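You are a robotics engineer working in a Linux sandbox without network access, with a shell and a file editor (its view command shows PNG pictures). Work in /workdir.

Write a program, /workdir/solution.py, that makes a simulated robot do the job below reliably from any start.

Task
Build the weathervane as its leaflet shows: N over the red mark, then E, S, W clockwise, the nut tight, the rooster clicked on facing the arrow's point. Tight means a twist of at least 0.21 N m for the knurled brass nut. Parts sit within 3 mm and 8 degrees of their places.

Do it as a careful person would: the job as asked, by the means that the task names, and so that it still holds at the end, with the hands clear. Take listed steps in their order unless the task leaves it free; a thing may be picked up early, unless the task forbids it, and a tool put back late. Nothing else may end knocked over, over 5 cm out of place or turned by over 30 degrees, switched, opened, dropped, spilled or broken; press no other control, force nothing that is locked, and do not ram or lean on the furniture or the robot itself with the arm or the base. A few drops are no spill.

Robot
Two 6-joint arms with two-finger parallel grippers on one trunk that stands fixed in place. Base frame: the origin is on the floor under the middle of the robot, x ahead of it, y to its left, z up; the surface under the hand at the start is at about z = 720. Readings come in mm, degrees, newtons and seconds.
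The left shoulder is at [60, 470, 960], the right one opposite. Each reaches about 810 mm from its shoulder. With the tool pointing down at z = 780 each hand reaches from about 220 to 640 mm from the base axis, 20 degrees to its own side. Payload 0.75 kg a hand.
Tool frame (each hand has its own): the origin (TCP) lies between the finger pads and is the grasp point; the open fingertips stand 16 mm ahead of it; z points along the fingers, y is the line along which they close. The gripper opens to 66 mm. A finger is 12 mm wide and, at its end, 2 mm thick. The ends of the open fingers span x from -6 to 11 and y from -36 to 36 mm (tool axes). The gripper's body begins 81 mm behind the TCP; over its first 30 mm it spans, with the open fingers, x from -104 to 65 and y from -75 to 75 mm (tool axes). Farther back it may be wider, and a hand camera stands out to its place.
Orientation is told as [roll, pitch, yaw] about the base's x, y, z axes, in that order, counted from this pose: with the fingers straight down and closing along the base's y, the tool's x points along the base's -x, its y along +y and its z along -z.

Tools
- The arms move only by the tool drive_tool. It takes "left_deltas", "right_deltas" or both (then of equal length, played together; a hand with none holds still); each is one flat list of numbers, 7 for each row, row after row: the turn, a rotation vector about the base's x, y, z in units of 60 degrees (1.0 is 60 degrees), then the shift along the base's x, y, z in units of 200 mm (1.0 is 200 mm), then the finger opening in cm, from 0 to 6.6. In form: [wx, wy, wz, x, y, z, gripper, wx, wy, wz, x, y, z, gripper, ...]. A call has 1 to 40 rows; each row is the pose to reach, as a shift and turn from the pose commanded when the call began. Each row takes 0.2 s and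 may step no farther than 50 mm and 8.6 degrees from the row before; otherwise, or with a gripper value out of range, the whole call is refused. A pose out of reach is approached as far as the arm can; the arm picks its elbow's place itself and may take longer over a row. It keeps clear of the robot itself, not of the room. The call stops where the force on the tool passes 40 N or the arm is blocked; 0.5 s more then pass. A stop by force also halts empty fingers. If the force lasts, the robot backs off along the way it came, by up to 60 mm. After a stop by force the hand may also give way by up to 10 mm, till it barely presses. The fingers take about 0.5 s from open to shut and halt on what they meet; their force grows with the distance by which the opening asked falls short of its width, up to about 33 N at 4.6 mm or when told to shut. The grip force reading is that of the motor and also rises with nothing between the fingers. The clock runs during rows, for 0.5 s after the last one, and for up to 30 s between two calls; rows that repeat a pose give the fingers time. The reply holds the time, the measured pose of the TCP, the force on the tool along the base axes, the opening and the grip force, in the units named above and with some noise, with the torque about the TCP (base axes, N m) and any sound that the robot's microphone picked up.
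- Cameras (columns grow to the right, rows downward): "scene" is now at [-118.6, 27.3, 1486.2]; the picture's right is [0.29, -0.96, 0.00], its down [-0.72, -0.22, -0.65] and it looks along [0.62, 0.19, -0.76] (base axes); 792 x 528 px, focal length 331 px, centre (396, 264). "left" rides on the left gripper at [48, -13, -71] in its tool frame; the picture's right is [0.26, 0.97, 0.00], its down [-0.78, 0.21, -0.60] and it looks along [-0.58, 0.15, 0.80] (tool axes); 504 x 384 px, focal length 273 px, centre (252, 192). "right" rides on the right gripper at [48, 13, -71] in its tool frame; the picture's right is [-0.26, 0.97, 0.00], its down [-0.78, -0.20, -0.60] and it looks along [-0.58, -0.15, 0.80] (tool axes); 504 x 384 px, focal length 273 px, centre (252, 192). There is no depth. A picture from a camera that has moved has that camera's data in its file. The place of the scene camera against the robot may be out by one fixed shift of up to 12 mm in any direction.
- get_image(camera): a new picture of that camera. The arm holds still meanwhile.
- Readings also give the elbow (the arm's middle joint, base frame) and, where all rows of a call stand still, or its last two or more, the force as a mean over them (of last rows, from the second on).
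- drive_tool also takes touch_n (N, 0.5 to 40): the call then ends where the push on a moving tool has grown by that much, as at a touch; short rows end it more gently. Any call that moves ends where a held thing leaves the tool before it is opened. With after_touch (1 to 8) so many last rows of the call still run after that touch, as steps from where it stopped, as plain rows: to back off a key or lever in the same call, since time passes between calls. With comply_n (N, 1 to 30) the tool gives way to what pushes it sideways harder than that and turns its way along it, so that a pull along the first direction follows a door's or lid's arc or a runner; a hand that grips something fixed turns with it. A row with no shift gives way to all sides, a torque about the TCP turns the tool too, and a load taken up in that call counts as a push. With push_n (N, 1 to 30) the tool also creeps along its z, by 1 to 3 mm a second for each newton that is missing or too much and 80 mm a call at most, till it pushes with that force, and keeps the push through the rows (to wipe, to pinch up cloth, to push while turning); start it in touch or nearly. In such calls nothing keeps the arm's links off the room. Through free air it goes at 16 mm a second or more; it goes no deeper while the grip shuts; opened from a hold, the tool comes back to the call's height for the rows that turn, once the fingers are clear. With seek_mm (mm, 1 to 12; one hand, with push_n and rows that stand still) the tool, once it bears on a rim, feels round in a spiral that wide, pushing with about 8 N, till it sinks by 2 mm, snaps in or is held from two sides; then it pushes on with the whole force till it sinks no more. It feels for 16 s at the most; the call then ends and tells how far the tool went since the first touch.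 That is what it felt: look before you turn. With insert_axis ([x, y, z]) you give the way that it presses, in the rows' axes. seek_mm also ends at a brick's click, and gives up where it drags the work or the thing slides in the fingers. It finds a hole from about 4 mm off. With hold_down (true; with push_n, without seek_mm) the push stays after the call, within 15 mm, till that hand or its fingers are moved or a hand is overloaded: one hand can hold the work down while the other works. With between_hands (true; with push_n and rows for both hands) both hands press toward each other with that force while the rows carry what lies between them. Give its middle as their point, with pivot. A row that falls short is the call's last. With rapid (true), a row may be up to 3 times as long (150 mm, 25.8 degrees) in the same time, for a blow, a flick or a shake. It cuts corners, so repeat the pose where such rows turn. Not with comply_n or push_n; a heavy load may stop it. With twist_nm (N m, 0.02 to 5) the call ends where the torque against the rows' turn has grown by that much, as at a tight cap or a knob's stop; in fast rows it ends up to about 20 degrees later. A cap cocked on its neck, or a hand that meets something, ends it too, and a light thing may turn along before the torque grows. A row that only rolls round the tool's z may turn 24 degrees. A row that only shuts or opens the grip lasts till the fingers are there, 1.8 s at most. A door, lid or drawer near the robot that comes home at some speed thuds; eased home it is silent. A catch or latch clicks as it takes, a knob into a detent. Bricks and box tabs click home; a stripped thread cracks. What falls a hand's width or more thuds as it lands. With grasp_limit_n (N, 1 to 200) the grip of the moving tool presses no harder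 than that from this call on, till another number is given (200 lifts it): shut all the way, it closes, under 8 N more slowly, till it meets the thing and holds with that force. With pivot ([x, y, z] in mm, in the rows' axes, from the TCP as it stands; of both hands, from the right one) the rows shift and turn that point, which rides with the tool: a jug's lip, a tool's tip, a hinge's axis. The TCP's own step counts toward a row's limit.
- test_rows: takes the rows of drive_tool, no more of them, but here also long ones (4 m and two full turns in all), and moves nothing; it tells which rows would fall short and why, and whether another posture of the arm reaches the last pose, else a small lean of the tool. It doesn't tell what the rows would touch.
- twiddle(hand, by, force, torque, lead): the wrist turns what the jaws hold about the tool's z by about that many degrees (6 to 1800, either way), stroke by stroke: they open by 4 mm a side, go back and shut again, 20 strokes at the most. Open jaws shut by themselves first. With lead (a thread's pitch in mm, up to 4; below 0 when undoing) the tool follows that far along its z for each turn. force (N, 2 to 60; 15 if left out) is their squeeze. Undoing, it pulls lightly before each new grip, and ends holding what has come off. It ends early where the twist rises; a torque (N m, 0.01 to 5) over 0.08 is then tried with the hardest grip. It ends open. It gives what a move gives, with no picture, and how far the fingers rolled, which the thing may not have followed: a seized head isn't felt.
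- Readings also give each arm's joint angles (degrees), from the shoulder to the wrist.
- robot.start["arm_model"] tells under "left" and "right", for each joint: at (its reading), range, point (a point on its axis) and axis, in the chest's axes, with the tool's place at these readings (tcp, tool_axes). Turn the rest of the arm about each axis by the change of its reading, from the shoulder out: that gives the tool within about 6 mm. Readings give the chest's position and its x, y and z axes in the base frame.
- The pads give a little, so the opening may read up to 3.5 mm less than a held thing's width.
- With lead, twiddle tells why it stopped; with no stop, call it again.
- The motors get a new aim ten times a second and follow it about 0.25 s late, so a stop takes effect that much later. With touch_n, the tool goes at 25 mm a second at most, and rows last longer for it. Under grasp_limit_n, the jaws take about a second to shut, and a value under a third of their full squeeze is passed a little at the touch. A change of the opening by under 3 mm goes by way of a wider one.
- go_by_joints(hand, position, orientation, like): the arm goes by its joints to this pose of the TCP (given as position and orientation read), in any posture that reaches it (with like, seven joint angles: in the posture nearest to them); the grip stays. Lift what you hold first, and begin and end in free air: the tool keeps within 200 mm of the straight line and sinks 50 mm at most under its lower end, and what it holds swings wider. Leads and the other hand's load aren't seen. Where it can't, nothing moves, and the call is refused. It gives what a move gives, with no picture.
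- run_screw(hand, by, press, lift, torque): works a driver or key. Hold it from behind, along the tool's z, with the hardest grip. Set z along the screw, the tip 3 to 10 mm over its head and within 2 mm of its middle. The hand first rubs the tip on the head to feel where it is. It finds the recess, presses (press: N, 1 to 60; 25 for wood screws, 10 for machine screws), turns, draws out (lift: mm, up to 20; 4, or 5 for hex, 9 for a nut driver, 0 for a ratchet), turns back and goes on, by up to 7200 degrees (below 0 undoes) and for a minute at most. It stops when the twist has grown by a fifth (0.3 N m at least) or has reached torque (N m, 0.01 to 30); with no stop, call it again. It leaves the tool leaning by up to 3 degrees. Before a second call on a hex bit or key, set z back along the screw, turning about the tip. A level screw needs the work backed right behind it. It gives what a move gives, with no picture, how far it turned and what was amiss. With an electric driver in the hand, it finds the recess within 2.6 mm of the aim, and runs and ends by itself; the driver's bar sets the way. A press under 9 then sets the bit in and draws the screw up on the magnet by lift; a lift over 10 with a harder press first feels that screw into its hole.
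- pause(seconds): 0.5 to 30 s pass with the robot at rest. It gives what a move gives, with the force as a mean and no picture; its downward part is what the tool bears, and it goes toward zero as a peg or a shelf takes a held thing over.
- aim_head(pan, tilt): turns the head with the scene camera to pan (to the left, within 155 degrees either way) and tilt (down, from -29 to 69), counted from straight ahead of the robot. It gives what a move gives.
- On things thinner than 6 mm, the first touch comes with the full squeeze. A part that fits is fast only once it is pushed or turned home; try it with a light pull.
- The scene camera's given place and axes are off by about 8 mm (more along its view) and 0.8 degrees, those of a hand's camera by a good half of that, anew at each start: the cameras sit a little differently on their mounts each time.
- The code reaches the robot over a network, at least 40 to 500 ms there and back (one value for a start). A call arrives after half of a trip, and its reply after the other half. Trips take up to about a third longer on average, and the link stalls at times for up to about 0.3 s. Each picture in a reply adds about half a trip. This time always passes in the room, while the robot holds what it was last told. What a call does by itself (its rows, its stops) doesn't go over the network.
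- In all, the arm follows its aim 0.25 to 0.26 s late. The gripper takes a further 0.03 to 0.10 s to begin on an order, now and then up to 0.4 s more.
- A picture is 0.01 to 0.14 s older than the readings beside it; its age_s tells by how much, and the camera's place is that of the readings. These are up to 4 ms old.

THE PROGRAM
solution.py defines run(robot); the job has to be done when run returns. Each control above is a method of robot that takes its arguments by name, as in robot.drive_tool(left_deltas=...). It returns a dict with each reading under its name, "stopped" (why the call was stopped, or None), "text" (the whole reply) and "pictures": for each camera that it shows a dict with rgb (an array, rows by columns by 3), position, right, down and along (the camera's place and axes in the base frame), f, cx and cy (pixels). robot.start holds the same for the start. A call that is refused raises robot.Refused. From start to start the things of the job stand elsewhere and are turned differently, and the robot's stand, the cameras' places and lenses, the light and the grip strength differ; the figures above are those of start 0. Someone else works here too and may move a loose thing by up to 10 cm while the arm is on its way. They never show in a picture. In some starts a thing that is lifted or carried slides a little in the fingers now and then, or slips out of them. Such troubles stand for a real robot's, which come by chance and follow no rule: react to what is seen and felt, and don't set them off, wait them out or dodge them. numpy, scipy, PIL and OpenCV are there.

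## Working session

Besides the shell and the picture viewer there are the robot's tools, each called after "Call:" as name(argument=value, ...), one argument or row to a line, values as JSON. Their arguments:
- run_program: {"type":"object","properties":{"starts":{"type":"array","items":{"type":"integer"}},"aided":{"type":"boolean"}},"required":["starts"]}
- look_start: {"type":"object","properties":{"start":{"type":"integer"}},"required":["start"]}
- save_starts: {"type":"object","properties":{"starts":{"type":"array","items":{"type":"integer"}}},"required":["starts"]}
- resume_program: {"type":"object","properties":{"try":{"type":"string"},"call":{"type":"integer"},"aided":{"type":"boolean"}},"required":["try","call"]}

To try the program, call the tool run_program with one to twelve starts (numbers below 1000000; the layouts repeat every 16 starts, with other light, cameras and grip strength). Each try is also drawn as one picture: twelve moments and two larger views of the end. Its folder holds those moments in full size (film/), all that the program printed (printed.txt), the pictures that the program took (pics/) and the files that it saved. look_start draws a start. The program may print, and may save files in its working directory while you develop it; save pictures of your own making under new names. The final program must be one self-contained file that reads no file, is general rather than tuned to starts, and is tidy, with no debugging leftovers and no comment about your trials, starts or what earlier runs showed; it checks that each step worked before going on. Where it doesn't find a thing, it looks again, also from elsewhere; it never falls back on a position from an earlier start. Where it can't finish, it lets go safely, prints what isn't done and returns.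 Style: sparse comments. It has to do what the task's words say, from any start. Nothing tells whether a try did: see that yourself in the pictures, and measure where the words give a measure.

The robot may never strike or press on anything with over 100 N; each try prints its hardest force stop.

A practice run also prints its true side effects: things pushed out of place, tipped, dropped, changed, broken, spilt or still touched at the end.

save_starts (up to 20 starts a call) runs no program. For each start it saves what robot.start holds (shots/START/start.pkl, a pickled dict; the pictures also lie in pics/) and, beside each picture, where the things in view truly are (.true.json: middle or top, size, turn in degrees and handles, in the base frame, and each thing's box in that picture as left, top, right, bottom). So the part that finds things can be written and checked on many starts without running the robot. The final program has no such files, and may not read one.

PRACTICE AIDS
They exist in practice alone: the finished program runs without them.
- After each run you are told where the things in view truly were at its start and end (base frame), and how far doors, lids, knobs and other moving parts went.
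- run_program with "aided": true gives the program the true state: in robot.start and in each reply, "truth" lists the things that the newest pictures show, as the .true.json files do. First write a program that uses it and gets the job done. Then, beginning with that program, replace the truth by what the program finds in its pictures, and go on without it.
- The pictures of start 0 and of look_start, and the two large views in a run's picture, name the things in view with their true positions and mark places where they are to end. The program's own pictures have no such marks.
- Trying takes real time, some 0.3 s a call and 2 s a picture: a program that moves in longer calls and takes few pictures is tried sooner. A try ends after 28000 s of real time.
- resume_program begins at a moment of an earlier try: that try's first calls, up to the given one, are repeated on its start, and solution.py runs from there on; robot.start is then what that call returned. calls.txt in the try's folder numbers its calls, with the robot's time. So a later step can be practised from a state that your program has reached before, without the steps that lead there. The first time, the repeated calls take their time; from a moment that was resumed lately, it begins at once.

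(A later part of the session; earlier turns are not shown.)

```bash
cd /workdir/dev; cat p9_job.py
```

```text
# ---------------------------------------------------------------- the job

# twists as read, with about 0.07 N m of the wrist's friction in them
TIGHT, FIRM = 0.3, 0.34
STROKE, PITCH = 140.0, 1.0
JOLT, WANDER, SWING = spread(0.7, 0.7, 1.0, 1.0), spread(4, 0, 0, 7), spread(0.7, 0.3, 2.5, 12)
UNDER = np.array([(0, 0, 3), (0, 0, 0), (0, 0, -5), (0, 0, -12)])


class Builder:
    def __init__(self, robot):
        self.rig = Rig(robot)
        self.parts, self.finder = self.rig.parts, Finder(self.rig)
        self.base, self.tight, self.unsure = self.parts["base"], False, False
        self.tightenings = self.pointings = 0

    def host(self, name):
        return self.parts["cross" if name in LETTERS else "arrow" if name == "rooster" else "base"]

    def confirm(self, arm, part):
        """Looks at a part and its neighbours, and gives up those that don't stand where they should."""
        view, middle = self.rig.snap(arm), part.pose()[:3, 3]
        fit = self.rig.fit(arm.camera, view, part, doubt=spread(5, 2, 3, 6))
        gone = [part] if fit and fit.score < SURE and fit.trace.share > 0.25 else []
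        for other in [self.parts[name] for name in ORDER]:
            if other is not part and not other.built and np.linalg.norm(other.pose()[:3, 3] - middle) < 150:
                fit = self.rig.fit(arm.camera, view, other, 0.55, 0.8)
                gone += [other] if fit and fit.score < 0.22 else []
        for other in set(gone) - {self.base}:
            other.lose()
        if gone:
            raise Trouble("the %s isn't where it was" % gone[0].name)

    def take(self, part, plan):
        rig, arm = self.rig, plan.arm

        def tool(back):
            return backed(part.pose() @ plan.grip, back)

        rig.park(rig.other(arm))
        arm.asked = plan.opening
        rig.travel(arm, arm.solve(tool(45)))
        self.confirm(arm, part)
        arm.slide(tool(14))
        arm.settle(tool(14), PAD, 1.2, 2.5, 3)
        arm.slide(tool(0), step=5)
        arm.settle(tool(0), PAD, 0.8, 0.9, 4)
        if apart(arm.tool.pose(), tool(0))[0] < 5.5:
            if part.name in LETTERS and lean(part.pose()) > 70:
                arm.slide(raised(tool(0), -2.5), step=1, free=False)
            arm.grip(0)
        if not -5 < arm.opening - plan.width < 2.5 or arm.opening < 1:
            self.back_off(arm, plan.opening)
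            part.loosen(spread(3, 1, 3, 5))
            raise Trouble("the fingers didn't get the %s" % part.name)
        part.attach(arm.tool)
        part.loosen(spread(1, 0.7, 2, 3))
        arm.held, arm.gripped, arm.plan = part, arm.opening, plan

    def back_off(self, arm, opening):
        arm.grip(opening)
        tool = arm.tool.pose()
        if not arm.slide(backed(tool, 45), step=12):
            arm.slide(raised(tool, 30), step=12)

    def let_go(self, plan, parent):
        arm, part = plan.arm, plan.arm.held
        arm.relax()
        part.attach(parent)
        arm.held = None
        part.loosen(spread(0.8, 1.5, 1.2, 3))
        self.back_off(arm, plan.opening)

    def shove(self, part, goal):
        """Slides or turns a part without lifting it, with a new grip wherever the arm runs out of room."""
        for _ in range(4):
            scene = self.rig.scene()
            distance, angle = apart(scene[part.name], goal)
            if distance < 9 and angle < 4:
                return
            plans = (shoving(self.rig, part.name, scene, pose) for pose in blend(scene[part.name], goal, 4)[::-1])
            plan = next(filter(None, plans), None)
            if plan is None:
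                raise Trouble("no grip to move the %s with" % part.name)
            arm, aim, parent = plan.arm, plan.goal, part.parent
            self.take(part, plan)
            before, ease = part.pose(), 8 if part is self.base else 0
            for _ in range(4):
                arm.slide(*(raised(pose, ease) @ inv(part.local) for pose in blend(before, aim, 6)), step=12, free=False)
                miss, turn = (plan.goal - part.pose())[:2, 3], wrap(heading(plan.goal) - heading(part.pose()))
                if np.hypot(*miss) < 5 and abs(turn) < 2:
                    break
                before, aim = aim, shift(*0.8 * miss, 0) @ aim @ rz(0.8 * turn)
            self.let_go(plan, parent)
            if part is self.base:
                self.finder.stand_on_board(part)
                self.finder.glance()
            else:
                self.confirm(arm, part)

    def watch(self, worker, part, host, target, way):
        """Brings the other hand's camera to look across the direction that is known least."""
        pose, covariance = self.rig.belief.predict(host, part)
        doubt = (host.pose() @ pose)[:3, :2] @ np.linalg.eigh(covariance[:2, :2])[1][:, 1]
        observer = self.rig.other(worker)
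        there = self.rig.face(observer, target + UNDER, (170, 220, 280, 350), lambda s: 4 * (s @ doubt) ** 2 + 3 * s[:, 2] ** 2,
                              but=[host, part], others=[None, *way])
        return [observer, worker] if there else [worker]

    def play(self, part):
        """How a held part may have slid between the pads or turned about them."""
        pads = adjoint(inv(part.local) @ shift(*PAD))
        return pads @ np.diag(np.array([4, 0.5, 5, 2 * DEG, 9 * DEG, 2 * DEG]) ** 2) @ pads.T

    def compare(self, arms, part, host):
        """Measures the part against its host from each hand: the best scores of both, and the correction."""
        rig, best = self.rig, {part: 0, host: 0}
        views, before = [rig.snap(arm) for arm in arms], inv(host.pose()) @ part.pose()
        doubt = self.play(part) if any(arm.held is part for arm in rig.arms) else spread(2, 5, 4, 6)
        for arm, view in zip(arms, views):
            rig.fit_vane(arm.camera, view, doubt=WANDER)
        for arm, view in zip(arms, views):
            fits = [(host, rig.fit(arm.camera, view, host, 0.48, doubt=SWING if host.name == "arrow" else None)),
                    (part, rig.fit(arm.camera, view, part, doubt=doubt))]
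            if host is self.base:
                fits.append((host, rig.fit(arm.camera, view, host, 0.48, shape=ROD)))
            for thing, fit in fits:
                best[thing] = max(best[thing], fit.score if fit else 0)
        return best[part], best[host], np.linalg.norm((inv(host.pose()) @ part.pose() - before)[:2, 3])

    def line_up(self, arm, watchers, host, goal):
        """Holds the part at the goal (in the host's frame), looking and correcting until both agree."""
        part = arm.held
        for k in range(5):
            part.loosen(0.1 * JOLT)
            *scores, change = self.compare(watchers, part, host)
            seen = scores[0] > 0.45, scores[1] > 0.5
            if k and all(seen) and change < 0.8:
                return
            part.loosen(0 if seen[0] else spread(3, 3, 5, 5))
            (self.base if host.name == "cross" else host).loosen(0 if seen[1] else spread(3, 0, 0, 5))
            if all(seen):
                arm.slide(host.pose() @ raised(goal, 2) @ inv(part.local), step=5)
                arm.settle(host.pose() @ goal @ inv(part.local), part.local[:3, 3], 0.7, 4, 3)
        if not all(seen):
            raise Trouble("the %s can't be lined up" % part.name)

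    def check_grip(self, plan):
        """Makes sure that the hand can bring the part to its goal the way it now holds it."""
        part = plan.arm.held
        distance, angle = apart(inv(part.local), plan.grip)
        if distance > 4 or angle > 6:
            actual = Plan(plan.arm, inv(part.local), plan.width, plan.goal)
            if Planner(self.rig, part.name, self.rig.scene(), gates(part.name)[0] + 15).end_cost(actual, False) == np.inf:
                raise Trouble("the %s has shifted too far in the fingers" % part.name)

    def thread(self, arm, host, goal, heights):
        """Lowers the held part through each gate to the goal; tells whether it came to bear there."""
        part = arm.held

        def at(height):
            return host.pose() @ raised(goal, height) @ inv(part.local)

        def over():
            return (inv(host.pose()) @ part.pose() - goal)[2, 3]

        for gate in heights:
            if over() > gate - 3:
                arm.slide(at(gate + 4), step=4, free=False)
                arm.settle(at(gate + 3.5), part.local[:3, 3], 0.4, 3, 3)
                arm.slide(at(gate - 7), step=2, free=False)
            if over() > gate - 3:
                arm.press(4, seek_mm=3)
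                self.base.loosen(spread(1.5, 0, 0, 1.5))
            if over() > gate - 3:
                return False
        for depth in (3, 7):
            arm.slide(at(-depth), step=6 if over() > 15 else 2, free=False)
            if over() < 1.5 and part.name not in LETTERS:
                return True
        return -4.2 < over() < 3

    def insert(self, plan, host, heights):
        """Carries the held part over its seat, threads it on and lets go; tells whether it shows there."""
        rig, arm, part = self.rig, plan.arm, plan.arm.held
        goal = inv(host.pose()) @ plan.goal

        def at(height):
            return host.pose() @ raised(goal, height) @ inv(part.local)

        rig.travel(arm, arm.solve(at(heights[0] + 20)))
        part.loosen(JOLT)
        self.compare([arm], part, host)
        way = [q for q in arm.solve([at(h) for h in np.linspace(0, heights[0], 3)]) if q[0] > LOW[0]]
        watchers = self.watch(arm, part, host, apply(plan.goal, (0, 0, heights[0])), way)
        for _ in range(3):
            self.line_up(arm, watchers, host, raised(goal, heights[0] + 8))
            if host.name != "board":
                self.check_grip(plan)
            rig.heard = ""
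            if self.thread(arm, host, goal, heights) and (part.name != "rooster" or self.click(arm)):
                self.let_go(plan, host)
                part.put(host, goal, spread(0.7, 0.6, 3, 6) if part.name == "arrow" else spread(0.5, 0.5, 1, 3))
                return self.compare(watchers, part, host)[0] > 0.36
            arm.slide(raised(arm.tool.pose(), (at(heights[0] + 12) - arm.tool.pose())[2, 3]), step=4)
            part.loosen(4 * JOLT)
            host.loosen(spread(1, 0.1, 0.1, 2))
        raise Trouble("the %s doesn't go on" % part.name)

    def click(self, arm):
        for force in (6, 12, 18):
            if not self.rig.heard:
                arm.press(force)
        return bool(self.rig.heard)

    def set_down(self, plan):
        arm, part = plan.arm, plan.arm.held
        if part.name in LETTERS and lean(plan.goal) < 25:
            self.insert(plan, self.parts["board"], [TAB])
            return
        self.rig.travel(arm, arm.solve(raised(plan.goal, 30) @ inv(part.local)))
        part.loosen(JOLT)
        self.compare([arm], part, self.parts["board"])
        arm.slide(raised(plan.goal, 8) @ inv(part.local), step=5)
        arm.settle(raised(plan.goal, 6) @ inv(part.local), part.local[:3, 3], 2, 3, 2)
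        arm.slide(raised(plan.goal, -3) @ inv(part.local), step=2, free=False)
        self.let_go(plan, self.parts["board"])
        self.confirm(arm, part)

    def lift(self, part, plan):
        """Takes a part and raises it clear of whatever it stands on or in."""
        x, y, z = (inv(self.base.pose()) @ part.pose())[:3, 3]
        self.take(part, plan)
        plan.arm.slide(raised(plan.arm.tool.pose(), max(30, ROD_TOP + 20 - z) if np.hypot(x, y) < 10 else 30), step=6)
        self.rig.fit(plan.arm.camera, self.rig.snap(plan.arm), part, doubt=self.play(part))

    def relay(self, name, site):
        """Sets a part where it is easier to take; tells whether there was a way."""
        plan = staging(self.rig, name, self.rig.scene(), site)
        if plan:
            self.lift(self.parts[name], plan)
            self.set_down(plan)
        return bool(plan)

    def access(self, name):
        """A plan to mount a part, for which it or its neighbour may first have to be set elsewhere."""
        for _ in range(3):
            plan = mounting(self.rig, name, self.rig.scene())
            if plan:
                return plan
            if not self.relay(name, self.base.pose()):
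                other = obstacle(self.rig, name, self.rig.scene())
                if not (other and self.relay(other, self.base.pose())):
                    break
        raise Trouble("no grip brings the %s to its place" % name)

    def offset(self, name):
        """How far a part is from its seat: sideways and up (mm), and in its turn (degrees)."""
        scene = self.rig.scene()
        goals = alike(name, seat(name, scene))
        x, y, z = (inv(goals[0]) @ scene[name])[:3, 3]
        free = name == "arrow" or SYMMETRY.get(name) is ROUND
        return np.hypot(x, y), z, lean(scene[name]) if free else min(apart(goal, scene[name])[1] for goal in goals)

    def seated(self, name):
        aside, over, turn = self.offset(name)
        return aside < 3.5 and -3.5 < over < 3.5 + (NUT_LOOSE - STACK["nut"]) * (name == "nut") and turn < (12 if name == "nut" else 8)

    def mount(self, name):
        part, host = self.parts[name], self.host(name)
        if not self.seated(name):
            plan = self.access(name)
            rest = (NUT_LOOSE - STACK["nut"]) * (name == "nut")
            plan.goal = raised(plan.goal, rest)
            self.lift(part, plan)
            if not self.insert(plan, host, [gate - rest for gate in gates(name)]) or not self.seated(name):
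                part.lose()
                raise Trouble("the %s doesn't sit right" % name)
        part.attach(host)
        part.built = True

    def mount_letter(self):
        names = [name for name in LETTERS if not self.parts[name].built]
        self.mount(easiest_letter(self.rig, names, self.rig.scene())[1])

    def tighten(self):
        """Turns the nut down in strokes of the wrist, with the tool upright over the rod."""
        rig, base, nut = self.rig, self.base, self.parts["nut"]
        height = (inv(base.pose()) @ nut.pose())[2, 3]

        def posture(arm, over):
            q = arm.solve([over_nut(base.pose(), height + over, turn) for turn in ROUND])
            return q[np.nan_to_num(np.abs(q[:, 5] + STROKE), nan=999).argmin()]

        def look(arms):
            nut.put(base, shift(0, 0, height), spread(0.3, 0.7, 0.3, 15))
            base.loosen(spread(1, 0, 0, 1.5))
            self.compare(arms, nut, base)

        arm = min(rig.arms, key=lambda arm: strain(posture(arm, 35)))
        rig.park(rig.other(arm))
        arm.asked = 42
        rig.travel(arm, posture(arm, 35))
        look([arm])
        watchers = self.watch(arm, nut, base, apply(nut.pose(), (0, 0, 7)), [posture(arm, 0)])
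        arm.slide(arm.frames(posture(arm, 14))[6], step=5)
        twists = []
        for _ in range(13):
            look(watchers)
            arm.settle(arm.frames(posture(arm, 0))[6], (0, 0, PAD[2]), 0.5, 1.2, 5)
            arm.grip(0)
            if not 22.5 < arm.opening < 30:
                self.back_off(arm, 42)
                raise Trouble("the fingers didn't get the nut")
            turned, twist = self.stroke(arm)
            arm.relax()
            arm.grip(42)
            height = max(STACK["nut"], height - turned / 360 * PITCH)
            twists += [twist] if twist > 0.2 else []
            if twist > FIRM or len(twists) == 3:
                break
            arm.swing([np.r_[arm.q[:5], -STROKE]])
        arm.slide(raised(arm.tool.pose(), 30))
        look(watchers)
        self.tight = max(twists, default=0) > TIGHT and self.offset("nut")[1] < 3.5
        self.tightenings += 1
        nut.put(base, place("nut") if self.tight else shift(0, 0, height), spread(0.3, 0.7, 0.3, 15))
        if not self.tight:
            raise Trouble("the nut isn't tight")

    def stroke(self, arm):
        """One turn of the wrist; where the twist rises, it goes on in small steps. Gives the turn and the twist read."""
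        start, readings, twist = arm.q[5], [0.0], 0.0
        if not arm.follow([np.r_[arm.q[:5], roll] for roll in np.arange(start + 7, STROKE, 7)], free=False, twist_nm=0.2):
            posture = arm.q
            for roll in np.arange(posture[5] + 4, min(posture[5] + 35, HIGH[5]), 2.5):
                arm.follow([np.r_[posture[:5], roll]], free=False, hold=3)
                readings.append(arm.reply[arm.side + "_moment"][2])
                twist = max(twist, np.mean(readings[-2:]))
                if twist > FIRM + 0.02:
                    break
        return arm.q[5] - start, twist

    def prepare(self):
        """Slides the base to where the arms can work on it, after moving what would be in the way."""
        site, relays = choose_site(self.rig, self.rig.scene())
        for name in relays:
            if not self.relay(name, site) and in_the_way(self.rig.scene(), site, name):
                raise Trouble("the %s stays in the base's way" % name)
        self.shove(self.base, site)

    def point_arrow(self):
        self.pointings += 1
        self.shove(self.parts["arrow"], seat("arrow", self.rig.scene()))

    def unload(self, arm):
        """Puts down whatever the hand holds; what is only being shoved is let go."""
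        part = arm.held
        try:
            plan = None if part is self.base or part.built else putting_down(self.rig, arm, self.rig.scene())
            if plan:
                self.set_down(plan)
        finally:
            if arm.held:
                if not (part is self.base or part.built):
                    self.lower(arm)
                self.let_go(arm.plan, self.host(part.name) if part.built else None)

    def lower(self, arm):
        """The last resort: lowers the held part over a free spot, whichever way up it is."""
        part, scene = arm.held, self.rig.scene()
        poses, costs = free_poses("cupola" if part.shape.radius < 50 else "roof", without(scene, part.name), scene["base"])
        corners = apply(part.pose(), part.shape.corners)
        tools = np.repeat(arm.tool.pose()[None], len(poses), 0)
        tools[:, :3, 3] += poses[:, :3, 3] - (*corners[:, :2].mean(0), corners[:, 2].min())
        costs = costs + awkward(arm, tools)
        if costs.min(initial=np.inf) < np.inf:
            with suppress(Trouble):
                self.rig.travel(arm, arm.solve(raised(tools[costs.argmin()], 30)))
                arm.slide(tools[costs.argmin()], step=4)

    def clear_hands(self):
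        """Empties the hands and draws them back, upward first, as things may not be where they were."""
        for arm in self.rig.arms:
            with suppress(Trouble):
                if arm.held:
                    self.unload(arm)
        self.rig.searching = True
        for arm in self.rig.arms:
            try:
                self.rig.park(arm)
            except Trouble:
                self.rig.searching = False
                with suppress(Trouble):
                    self.back_off(arm, min(OPEN, arm.opening + 10))
                    self.rig.park(arm)

    def attempt(self, step, tries=5):
        """Does a step; after any trouble, empties the hands, looks over everything and tries again."""
        for k in range(tries):
            try:
                if self.unsure or self.finder.missing():
                    self.clear_hands()
                    self.finder.take_stock()
                    self.unsure = False
                return step()
            except Trouble as trouble:
                self.unsure = True
                print("Setback:", trouble)
                if k == tries - 1:
                    raise

    def review(self):
        """Looks at the finished vane from both sides, and takes back what doesn't sit right."""
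        finder = self.finder
        for arm, (height, bearing) in product(self.rig.arms, ((230, -30), (170, 30))):
            finder.visit(arm, apply(self.base.pose(), (0, 0, height)), bearing, 30, 240)
        finder.relocate()
        self.parts["arrow"].loosen(0.2 * SWING)
        for name in ["cross", *LETTERS, "arrow", "rooster"]:
            finder.refine(self.parts[name], 0.5)
        finder.refresh()
        for name in ["rooster", "arrow", *LETTERS]:
            if finder.absent(self.parts[name], 0.33):
                self.parts[name].lose()
        finder.shots = []

    def remaining(self):
        """What is still to do, in its order: words for it, and the step (None where there is no more to try)."""
        steps = [("the %s isn't on" % name, partial(self.mount, name)) for name in STACK if not self.parts[name].built]
        steps += [("the nut isn't known to be tight", self.tighten if self.tightenings < 2 else None)] * (not self.tight)
        steps += [("the %s isn't in its slot" % name, self.mount_letter) for name in LETTERS if not self.parts[name].built]
        if not self.parts["arrow"].built:
            steps += [("the arrow isn't on", partial(self.mount, "arrow"))]
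        elif abs(wrap(heading(self.parts["arrow"].pose()) - heading(self.base.pose()))) > 5.5:
            steps += [("the arrow doesn't point west", self.point_arrow if self.pointings < 4 else None)]
        return steps + [("the rooster isn't on", partial(self.mount, "rooster"))] * (not self.parts["rooster"].built)

    def pending(self):
        return [step for _, step in self.remaining() if step]

    def next_step(self):
        for step in self.pending()[:1]:
            step()

    def steps(self):
        yield self.finder.survey
        yield self.prepare_if_possible
        for _ in range(3):
            for _ in range(25):
                if self.pending():
                    yield partial(self.attempt, self.next_step)
            yield partial(self.attempt, self.review)
            if not self.pending():
                break

    def prepare_if_possible(self):
        with suppress(Trouble):
            self.attempt(self.prepare, tries=4)
```

```bash
cd /workdir/dev; cat p8*.py
```

```text
# ---------------------------------------------------------------- finding the parts

SEARCH = ("cross", "cupola", "roof", "rooster", "arrow", "large ball", "small ball", "nut")
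REVERSIBLE = ("cupola", "large ball", "small ball")
DISTANT = ((2, 5), (2, 3), (1, 2), (1, 1.5))
CLOSE_UPS = ((-35, 60), (35, 55), (0, 80), (-10, 45), (60, 70), (-60, 70))
TOUR = (((0, 70), 40, 40, 240), ((-180, 100), 0, 70, 290), ((-170, -90), -40, 80, 290), ((0, 70), -50, 65, 230), ((140, 30), 0, 50, 330))
DIRECTIONS = np.array([apply(rz(137.508 * k) @ ry(math.degrees(math.acos(1 - (k + 0.5) / 150))), UP) for k in range(300)], np.float32)
RIM = np.concatenate([np.linspace(a, b, 8)[1:-1] for a, b in zip(rect(2, 2, 0), np.roll(rect(2, 2, 0), 1, 0))])
PAINT = {SHAPES["board"]: (RIM * (279, 149, 0), RIM * (261, 131, 0) + (0, 0, BOARD_TOP), 0.05),
         UNMARKED: (RIM * (85, 85, 0), RIM * (45, 45, 0) + (0, 0, 20), 0.03)}


@cache
def sketches(shape):
    """For each direction of sight, evenly spread points and tangents of the edges that show."""
    rows = []
    for direction in DIRECTIONS:
        i, contour = shape.outline(shape.middle + (250 + 2 * shape.radius) * direction)
        length = np.cumsum(np.linalg.norm(np.cross(shape.along[i], direction), axis=1) * np.where(contour, 1, 0.6))
        i = i[np.searchsorted(length, (np.arange(120) + 0.5) / 120 * length[-1])]
        rows.append([shape.points[i], shape.along[i]])
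    return np.array(rows, np.float32)


def rate(shape, poses, shots, reach, every=1):
    """How well the shape's edges agree with all the shots, for many poses at once."""
    sketch, total, seen = sketches(shape)[:, :, ::every], np.zeros(len(poses)), np.full(len(poses), 0.45)
    for shot in shots:
        view, local = shot.view, (inv(shot.camera) @ poses).astype(np.float32)
        middles = local[:, :3, :3] @ shape.middle.astype(np.float32) + local[:, :3, 3]
        k = np.flatnonzero((middles[:, 2] > 60) & view.holds(view.project(middles), -0.7 * shape.radius))
        turns = local[k, :3, :3]
        lines = sketch[((middles[k, None] @ turns)[:, 0] @ DIRECTIONS.T).argmin(1)]
        (x, y, z), (dx, dy, dz) = (turns[:, None] @ lines.swapaxes(2, 3)).transpose(1, 2, 0, 3)
        depth = np.maximum(z + local[k, 2, 3:], 1)
        x, y = (x + local[k, 0, 3:]) / depth, (y + local[k, 1, 3:]) / depth
        bins = (np.arctan2(dx - x * dz, y * dz - dy) * (BINS / np.pi) + (BINS + 0.5)).astype(np.int32) % BINS
        u, v = (np.clip(c * view.f + float(middle + 0.5), 0, size - 1).astype(np.int32)
                for c, middle, size in zip((x, y), view.centre, view.size.tolist()))
        pixels = v * view.size[0] + u
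        free, weight = shot.free.take(pixels), np.minimum(shot.range / middles[k, 2], 1.2) ** 2
        total[k] += weight * (view.response(reach).take(bins * shot.free.size + pixels) * free).mean(1) / 120
        seen[k] += weight * free.mean(1)
    return total / seen + paint(shape, poses, shots)


def leaders(poses, values, count, distance, angle):
    """The indices of the best poses that differ from each other."""
    values, picks = values.copy(), []
    for _ in range(count):
        picks.append(values.argmax())
        best = poses[picks[-1]]
        near = np.linalg.norm(poses[:, :3, 3] - best[:3, 3], axis=1) < distance
        values[near & ((poses[:, :3, :3] * best[:3, :3]).sum((1, 2)) >= 1 + 2 * math.cos(angle * DEG) - 1e-6)] = -9
    return picks


def climb(shape, poses, shots, stages, tilts=0):
    """Moves each pose about at random to where it agrees best; stages are (reach, mm). Tilts may vary where told."""
    rng = np.random.default_rng(0)
    freedom = np.ones((len(poses), 1, 6))
    freedom[:, 0, 2:5] = np.reshape(tilts, (-1, 1))
    freedom[..., 3:] *= 1.5 / shape.radius
    for reach, size in stages:
        steps = rng.normal(size=(80, 6)) * np.linspace(0, 1.3 * size, 80)[:, None] * freedom
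        cloud = np.repeat(poses[:, None], 80, 1)
        cloud[..., :3, :3] = Rotation.from_rotvec(steps[..., 3:].reshape(-1, 3)).as_matrix().reshape(-1, 80, 3, 3) @ cloud[..., :3, :3]
        cloud[..., :3, 3] += steps[..., :3] + (poses[:, None, :3, :3] - cloud[..., :3, :3]) @ shape.middle
        values = rate(shape, cloud.reshape(-1, 4, 4), shots, reach, 2 if reach > 2 else 1).reshape(len(poses), -1)
        poses = cloud[np.arange(len(poses)), values.argmax(1)]
    return poses, values.max(1)


def sweep(shape, spots, rests, shots, reach, count=24):
    """The best few of all the poses that have one of the attitudes on one of the spots."""
    found = []
    for rest in rests:
        poses = np.repeat(rest[None], len(spots), 0)
        poses[:, :3, 3] += spots
        poses = poses[np.argsort(-rate(shape, poses, shots, reach, 9))[:100 + len(poses) // 10]]
        values = rate(shape, poses, shots, reach, 2)
        found += [(poses[k], values[k]) for k in leaders(poses, values, max(4, count // len(rests)), 14, 180)]
    poses, values = map(np.array, zip(*found))
    return poses[leaders(poses, values, count, 14, 20)]


def grid(xs, ys, step, z):
    return np.array([(x, y, z) for x in np.arange(*xs, step) for y in np.arange(*ys, step)], float)


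def redness(shot, poses, points):
    """How much redder than green the shot is at the points of each pose; NaN where it can't tell."""
    local = inv(shot.camera) @ poses
    pixels = shot.view.project(points @ local[:, :3, :3].swapaxes(1, 2) + local[:, None, :3, 3])
    u, v = np.moveaxis(np.clip(pixels.round(), 0, shot.view.size - 1).astype(int), -1, 0)
    red, green, _ = np.moveaxis(shot.view.rgb[v, u] + 10.0, -1, 0)
    return np.where(shot.free[v, u], (red - green) / (red + green), np.nan)


def paint(shape, poses, shots):
    """How well the colours agree: a grey board on a reddish table, a green base on the board."""
    if shape not in PAINT:
        return 0
    redder, greener, most = PAINT[shape]
    steps = [np.nan_to_num(redness(shot, poses, redder) - redness(shot, poses, greener)) for shot in shots]
    return 0.4 * np.clip(np.array(steps) / most, -1, 1).mean((0, 2))


class Shot:
    """A picture (of a hand, or else of the head) with the arms' postures at the time."""

    def __init__(self, rig, arm=None):
        self.arm, self.range = arm, 280.0 if arm else 1000.0
        self.view = rig.snap(arm) if arm else View(rig.robot.get_image(camera="scene")["pictures"]["scene"])
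        self.postures = [(other.q, other.opening) for other in rig.arms]
        self.settle(rig)

    def settle(self, rig, parts=True):
        """Notes where the camera was by all that is known now, and which pixels show nothing known."""
        self.camera = self.arm.camera.pose() if self.arm else self.view.told
        self.covers = rig.covers(self.camera)
        self.free = np.zeros(self.view.size[::-1], np.uint8)
        self.free[3:-3, 3:-3] = 1
        self.hide(TRUNK_PLATE.solids, np.eye(4))
        for shape, pose in (solid for arm in rig.arms for solid in arm.solids()):
            self.hide(shape.solids, pose)
        self.open = cv2.erode(self.free, np.ones((21, 21), np.uint8))
        for part in rig.known() * parts:
            self.hide(part.shape.solids[part.name == "board":], part.pose())

    def shows(self, points):
        """Which of the points lie near enough and clear of the hands."""
        local = apply(inv(self.camera), points)
        u, v = np.clip(self.view.project(local).round(), 0, self.view.size - 1).astype(int).T
        return (local[:, 2] > 60) & (np.linalg.norm(local, axis=1) < 480) & (self.open[v, u] > 0)

    def hide(self, solids, pose):
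        for solid in solids:
            corners = apply(inv(self.camera) @ pose, solid.reshape(-1, 3))
            ahead, behind = corners[corners[:, 2] > 10], corners[corners[:, 2] <= 10]
            cuts = [a + (b - a) * (a[2] - 10) / (a[2] - b[2]) for a in ahead for b in behind]
            if len(ahead):
                hull = cv2.convexHull(self.view.project(np.array([*ahead, *cuts])).round().astype(np.int32))
                cv2.fillConvexPoly(self.free, hull, 0)
                cv2.polylines(self.free, [hull], True, 0, 4)


class Finder:
    def __init__(self, rig):
        self.rig, self.parts, self.shots = rig, rig.parts, []
        self.board, self.base = rig.parts["board"], rig.parts["base"]
        self.head, self.closer = None, cycle(CLOSE_UPS)

    def stand_on_board(self, part):
        local = inv(self.board.pose()) @ part.pose()
        self.rig.belief.expect(self.board, part, shift(*local[:2, 3], BOARD_TOP) @ rz(heading(local)), spread(50, 0.2, 0.1, 50))

    def visit(self, arm, target, bearing, dip, distance):
        """Takes a picture of a point from a direction that is counted from the arm's own."""
        x, y, _ = target - arm.origin[:3, 3]
        wanted = apply(rz(math.degrees(math.atan2(y, x)) + bearing * arm.sign) @ ry(dip), (1, 0, 0))
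        with suppress(Trouble):
            self.rig.park(self.rig.other(arm))
        if self.rig.face(arm, target[None], (distance, distance + 50, distance + 100), lambda sights: 12 * (1 - sights @ wanted), but=[self.base]):
            self.shots.append(Shot(self.rig, arm))

    def nearer_arm(self, point):
        return min(self.rig.arms, key=lambda arm: np.linalg.norm(point - arm.origin[:3, 3]))

    def inspect(self, point, distance=210):
        for _ in range(2):
            self.visit(self.nearer_arm(point), point, *next(self.closer), distance)

    def tour(self):
        for arm in self.rig.arms:
            for (x, y), *direction in TOUR:
                self.visit(arm, apply(self.board.pose(), (x * arm.sign, y, 30)), *direction)

    def fill_gaps(self):
        """Looks at the places that fewer than two shots show."""
        spots = self.spots(step=30, margin=-25) + (0, 0, 10)
        spots = spots[spots[:, 0] > TRUNK_PLATE.high[0] + 50]
        near = np.linalg.norm(spots[:, None] - spots, axis=2) < 100
        tries = np.zeros(len(spots))
        for _ in range(5):
            seen = np.sum([shot.shows(spots) for shot in self.shots], 0)
            gaps = near @ (np.maximum(2 - seen, 0) * (tries < 2))
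            if gaps.max() > 7:
                spot = spots[gaps.argmax()]
                self.visit(self.nearer_arm(spot), spot, *next(self.closer), 290)
                tries += near[gaps.argmax()]

    def replay(self, shots):
        """Yields the shots, each time with the arms set as they stood then."""
        now = [(arm.q, arm.opening) for arm in self.rig.arms]
        for shot in [*shots, None]:
            for arm, (q, opening) in zip(self.rig.arms, shot.postures if shot else now):
                arm.joints.read(q)
                arm.tool.fade(0.0, FLEX)
                arm.tool.local, arm.opening = np.eye(4), opening
            if shot:
                yield shot

    def refresh(self):
        for shot in self.replay(self.shots):
            shot.settle(self.rig)

    def refine(self, part, least=SURE):
        for shot in self.replay(self.shots):
            self.rig.fit(shot.arm.camera, shot.view, part, least, 0.3)

    def overview(self, spots):
        """The head's picture, and the poses in it that look most like the base with its stack."""
        for arm in self.rig.arms:
            self.rig.park(arm)
        shot = Shot(self.rig)
        shot.settle(self.rig, False)
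        return shot, sweep(assembly(self.rig.stack()), spots, [rz(yaw) for yaw in range(0, 90, 7)], [shot], 2)

    def spot_base(self):
        for pan, tilt in ((0, 52), (25, 55), (-20, 55), (10, 62)):
            shot, poses = self.overview(grid((250, 700), (-300, 400), 7, TABLE + BOARD_TOP))
            poses, values = climb(UNMARKED, poses, [shot], DISTANT)
            if values.max() > 0.5:
                return shot, poses[values.argmax()]
            self.rig.call("aim_head", pan=pan, tilt=tilt)
        raise Trouble("the base is nowhere to be seen")

    def find_board(self, shots, middle, reach, yaws):
        """Finds the board, which lies under the base with its long side toward the robot."""
        base = self.base.pose()
        spots = grid((-reach, reach), (-reach, reach), min(9, reach / 8), base[2, 3] - BOARD_TOP) + (*middle[:2], 0)
        poses = sweep(self.board.shape, spots, [rz(yaw) for yaw in yaws], shots, 4, 40)
        poses, values = climb(self.board.shape, poses, shots, ((4, 5), (4, 3), (2, 2), (2, 1)))
        self.board.set(self.base, inv(base) @ poses[values.argmax()], spread(3, 0.3, 0.2, 0.8))
        self.board.attach(None)

    def surest_first(self, shots, fit):
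        """Takes in the best fits first, as they guide the others; returns the shots that gave one."""
        left = list(shots)
        for least, share in ((0.7, 0.7), (0.66, 0.6), (0.62, 0.5), (0.56, 0.3)):
            for shot in self.replay(left):
                found = fit(shot.arm.camera, shot.view, least=least, share=share)
                if found and found.score > least:
                    left.remove(shot)
        return [shot for shot in shots if shot not in left]

    def calibrate(self, shots):
        """Learns the errors of arms and cameras from the fingers and the base."""
        for shot in self.replay(shots):
            self.rig.fit_fingers(shot.arm, shot.view)
        return self.surest_first(shots, partial(self.rig.fit, part=self.base, shape=UNMARKED))

    def relocate(self):
        """Fits the base and the board anew in the shots, as either may have slid."""
        self.base.loosen(spread(4, 0, 0, 5))
        self.board.loosen(spread(5, 0, 0, 1.2))
        self.surest_first(self.shots, self.rig.fit_vane)
        self.refine(self.base, 0.5)
        for shot in self.replay(self.shots):
            self.rig.fit(shot.arm.camera, shot.view, self.board, 0.5, doubt=spread(12, 0, 0, 3))
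        self.refresh()

    def glance(self):
        """Looks from both hands where the base and the board now are."""
        self.shots = []
        for arm in self.rig.arms:
            self.visit(arm, apply(self.base.pose(), (0, 0, 20)), 0, 60, 330)
        self.relocate()
        self.shots = []

    def find_mark(self):
        """Turns the base's model by quarters so that its mark lies where the shots show red."""
        poses = np.array([self.base.pose() @ rz(turn) for turn in QUARTERS])
        red = np.array([redness(shot, poses, rect(14, 5, 20, 0, -39)).mean(1) for shot in self.shots])
        red = np.nansum(red - red.mean(1, keepdims=True), 0)
        self.base.set(self.board, inv(self.board.pose()) @ poses[red.argmax()], spread(1, 0.2, 0.1, 0.5))
        self.base.attach(None)

    def overhang(self, points):
        """How far points lie outside the board's edge."""
        return (np.abs(apply(inv(self.board.pose()), points)[..., :2]) - (270, 140)).max(-1)

    def spots(self, step=6, margin=0, ramp=18):
        """Points on the board, on the base's slab and on the table around them."""
        spots = apply(self.board.pose(), grid((-330 - margin, 345 + margin), (-190 - margin, 280 + margin), step, 0))
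        spots[:, 2] += np.interp(self.overhang(spots), (0, ramp), (BOARD_TOP, 0))
        spots[:, 2] += 20 * (np.abs(apply(inv(self.base.pose()), spots)[:, :2]).max(1) < 57)
        return spots

    def judge(self, part, pose, shots=None):
        """The share of the part's edges that the shots show if it stands about so, and their length."""
        found = length = 0.0
        for shot in shots or self.shots:
            covers = [cover for cover in shot.covers if cover[0] is not part.shape]
            fit = measure(shot.view, part.shape, inv(shot.camera) @ pose, spread(0.8, 0.8, 1, 1.5), covers)
            if fit:
                found, length = found + fit.score * fit.trace.length, length + fit.trace.length
        return found / (length + 120), length

    def perches(self, name):
        """Poses in which a part stands in a holder, or on its seat or on the way down to it."""
        poses = list(holder_poses(self.board.pose())) * (name in LETTERS)
        if name in ORDER and all(self.parts[other].built for other in needs(name)):
            turns = range(0, 360, 6) if name in ("arrow", "rooster") else (0,) if SYMMETRY.get(name) is ROUND else range(0, 360, 15)
            goal = seat(name, self.rig.scene())
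            poses += [raised(goal, height) @ rz(turn) for height in np.arange(0, gates(name)[0] + 2, 3) for turn in turns]
        return np.array(poses)

    def sharpen(self, part, poses, tilts):
        """The poses, each moved to where it agrees best, with their scores; none may lie within another part."""
        poses, _ = climb(part.shape, poses, self.shots, ((2, 3), (2, 2), (2, 1.4), (2, 1), (1, 0.7)), tilts)
        others = [self.parts[name] for name in ORDER if self.parts[name].known and not self.parts[name].built]

        def taken(pose):
            return any(other.shape.contains(apply(inv(other.pose()) @ pose, part.shape.middles), 2).mean() > 0.3 for other in others)

        return [(0.0 if taken(pose) else self.judge(part, pose)[0], pose) for pose in poses]

    def candidates(self, part, spots, tumbled):
        """The likeliest poses of a part that stands, or else has tumbled, on one of the spots."""
        shape, shots, perches = part.shape, self.shots, self.perches(part.name)
        round_ = SYMMETRY.get(part.name) is ROUND
        rests = attitudes(part.name, TUMBLES[part.name] if tumbled else (0,), min(30 if round_ else 15, 700 / shape.radius))
        poses = sweep(shape, spots, rests, shots, 4, 20)
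        tilts = tumbled | part.lost | (np.abs(self.overhang(poses[:, :3, 3])) < shape.radius)
        if len(perches) and not tumbled:
            poses = np.r_[poses, perches[leaders(perches, rate(shape, perches, shots, 2, 2), 4, 5, 20)]]
            tilts = np.r_[tilts, [0.4] * 4]
        poses, values = climb(shape, poses, shots, ((4, 4), (4, 3), (2, 3), (2, 2)), tilts)
        picks = leaders(poses, values, 7, 8, 40 if round_ else 15)
        return self.sharpen(part, poses[picks], np.maximum(tilts[picks], 0.15))

    def levelled(self, part, pose):
        """If the part rests about flat on the board or the table: its exact pose there and its doubt, else None."""
        middle, local = apply(pose, part.shape.middle), inv(self.board.pose()) @ pose
        over = self.overhang(middle)
        for tilt in (0, 90, -90) if part.name in LETTERS else (0,):
            flat = rz(heading(local @ rx(-tilt))) @ rx(tilt)
            flat[:2, 3] = (apply(local, part.shape.middle) - apply(flat, part.shape.middle))[:2]
            flat[2, 3] = BOARD_TOP * (over < 0) - apply(flat, part.shape.corners)[:, 2].min()
            distance, angle = apart(flat @ frame(part.shape.middle), local @ frame(part.shape.middle))
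            if angle < 6 + 3 * bool(tilt) and distance < 4 and not -4 < over < part.shape.radius:
                return flat, adjoint(rx(-tilt)) @ spread(2, 0.4, 0.4, 3) @ adjoint(rx(-tilt)).T
        return None

    def accept(self, part, pose):
        """Takes a find for true; what lies on the board slides with it."""
        if part.name in REVERSIBLE and pose[2, 2] < 0:
            pose = pose @ shift(0, 0, part.shape.high[2]) @ rx(180)
        flat = self.levelled(part, pose)
        part.set(*(self.board, *flat) if flat else (None, pose, spread(2, 2, 3, 3)))
        part.attach(self.board if self.overhang(pose[:3, 3]) < 0 and pose[2, 3] < TABLE + 60 else None)
        self.refine(part)
        self.refresh()

    def find(self, part, rounds):
        """Searches the shots for a part, a lost one first near its last place, and takes close-ups of doubtful finds."""
        last, found, inspected = part.pose(), [], []

        def merit(find):
            score, pose = find
            distance, angle = apart(pose, last) if part.lost else (0, 0)
            return score - 0.04 * (lean(pose) > 30) - 0.06 * (distance > 300) + 0.04 * (part.lost and distance < 15 and angle < 30)

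        for k in range(rounds):
            if k == 1 and part.lost:
                self.fill_gaps()
            found = self.sharpen(part, np.array([pose for _, pose in found[:5]]), 0.6) if found else []
            for tumbled in (False, True):
                if max(map(merit, found), default=0) < (0.55 if k else CLEAR):
                    spots = self.spots(ramp=4 if tumbled else 18)
                    near = np.linalg.norm(spots[:, :2] - last[:2, 3], axis=1) < 150
                    found += self.candidates(part, spots[near] if part.lost and k < 3 and near.any() else spots, tumbled)
            found.sort(key=merit, reverse=True)
            middles = [apply(pose, part.shape.middle) for _, pose in found]
            fresh = [middle for middle in middles if all(np.linalg.norm(middle - other) > 30 for other in inspected)]
            score, pose = found[0]
            looked = not fresh or fresh[0] is not middles[0]
            plain = part.name not in LETTERS and self.levelled(part, pose)
            if max(score, merit(found[0])) > (0.52 if looked else CLEAR if plain else 0.68) and merit(found[0]) > 0.47:
                return self.accept(part, pose)
            if k < rounds - 1:
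                inspected.append(fresh[0] if fresh and k % 3 != 2 else middles[0])
                self.inspect(inspected[-1])

    def find_all(self, parts):
        """The plain finds come first, so that they can't be taken for the doubtful ones."""
        for rounds, part in product((1, 7)[len(parts) == 1:], parts):
            if not part.known:
                self.find(part, rounds)

    def read_letters(self, shots):
        """Assigns letters to the holders as the shots show them; they are likelier to face the robot."""
        letters, poses = [self.parts[name] for name in LETTERS], holder_poses(np.eye(4))
        for letter in letters:
            letter.known = False
        self.refresh()
        scores = np.array([[self.judge(letter, self.board.pose() @ pose, shots)[0] for pose in poses] for letter in letters])
        scores = scores.reshape(4, 4, 2) + (0.02, 0)
        for i, k in zip(*linear_sum_assignment(-scores.max(2))):
            if scores[i, k].max() > 0.36:
                letters[i].set(self.board, poses[2 * k + scores[i, k].argmax()], spread(0.8, 0.3, 1.5, 2))
        self.refresh()

    def find_letters(self):
        """Reads the letters in the holders from the front."""
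        middle, count = apply(self.board.pose(), (*np.mean(HOLDERS, 0), 42)), len(self.shots)
        arm = self.nearer_arm(middle)
        x, y, _ = middle - arm.origin[:3, 3]
        front = wrap(heading(self.board.pose()) + 90 - math.degrees(math.atan2(y, x))) * arm.sign
        for aside, turn in ((-35, 15), (35, -15), (0, 0)):
            self.visit(arm, middle + aside * self.board.pose()[:3, 0], front + turn, 40, 180)
        self.read_letters(self.shots[count:] or self.shots)
        for name in LETTERS:
            if self.parts[name].known:
                self.refine(self.parts[name])

    def missing(self):
        return [self.parts[name] for name in (*SEARCH, *LETTERS) if not self.parts[name].known]

    def find_block(self):
        """A block behind the board, if it is there, has to be kept clear of."""
        spots = self.spots()
        score, pose = max(self.candidates(self.parts["block"], spots[self.overhang(spots) > 30], False), key=lambda found: found[0])
        if score > 0.54:
            self.accept(self.parts["block"], pose)

    def survey(self):
        """Finds everything for the first time, and calibrates the arms on the way."""
        rig = self.rig
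        for arm in rig.arms:
            arm.anchor()
            arm.swing([arm.home])
        overview, first = self.spot_base()
        self.base.set(None, first, spread(12, 0.3, 0.2, 3))
        overview.settle(rig)
        self.find_board([overview], first[:3, 3], 220, np.arange(-165, -14, 2.5))
        rig.searching = True
        for arm in rig.arms:
            self.visit(arm, apply(first, (0, 0, 20)), 0, 55, 300)
        shots, self.board.known = self.calibrate(self.shots), False
        self.refresh()
        overview.camera = self.base.pose() @ inv(first) @ overview.camera
        self.find_board([overview, *shots], self.base.pose()[:3, 3], 220, np.arange(-165, -14, 2.5))
        self.tour()
        self.calibrate([shot for shot in self.shots if shot not in shots])
        board, self.board.known, self.base.known = self.board.pose(), False, False
        self.refresh()
        self.find_board(self.shots, board[:3, 3], 40, heading(board) + np.arange(-3, 3.1, 1))
        self.find_mark()
        self.refine(self.board)
        self.refine(self.base)
        self.head = self.base.pose() @ inv(first @ rz(90 * round(wrap(heading(self.base.pose()) - heading(first)) / 90)))
        self.refresh()
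        self.fill_gaps()
        self.find_block()
        self.read_letters(self.shots)
        self.find_all([self.parts[name] for name in SEARCH])
        rig.searching = bool(self.missing())
        self.find_letters()
        self.shots = []

    def follow_base(self):
        """Checks by the head's picture whether the base has been moved."""
        before = self.base.pose()
        x, y, z = (inv(self.head) @ before)[:3, 3]
        shot, poses = self.overview(grid((x - 120, x + 121), (y - 120, y + 121), 6, z))
        poses, values = climb(assembly(self.rig.stack()), np.r_[poses, [inv(self.head) @ before]], [shot], DISTANT)
        best = self.head @ poses[values.argmax()]
        if values.max() > values[-1] + 0.1:
            turn = wrap(heading(best) - heading(before), 90)
            self.base.put(None, frame((*best[:2, 3], before[2, 3]), before[:3, :3]) @ rz(turn), spread(7, 0.3, 0.2, 3))

    def absent(self, part, least):
        """Whether the shots show the part's place well enough, and too few of its edges there."""
        score, length = self.judge(part, part.pose())
        return length > 60 and score < least * length / (length + 120)

    def take_stock(self):
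        """Looks over everything anew; parts that aren't where they were are searched for."""
        self.rig.searching, self.shots = True, []
        self.follow_base()
        self.tour()
        self.relocate()
        for part in [self.parts[name] for name in ORDER]:
            if part.known and not (part.built and part.name in STACK) and self.absent(part, 0.36 if part.built else 0.44):
                part.lose()
        self.refresh()
        self.find_all(self.missing())
        for part in self.missing():
            raise Trouble("the %s is nowhere to be seen" % part.name)
        self.rig.searching, self.shots = False, []
```

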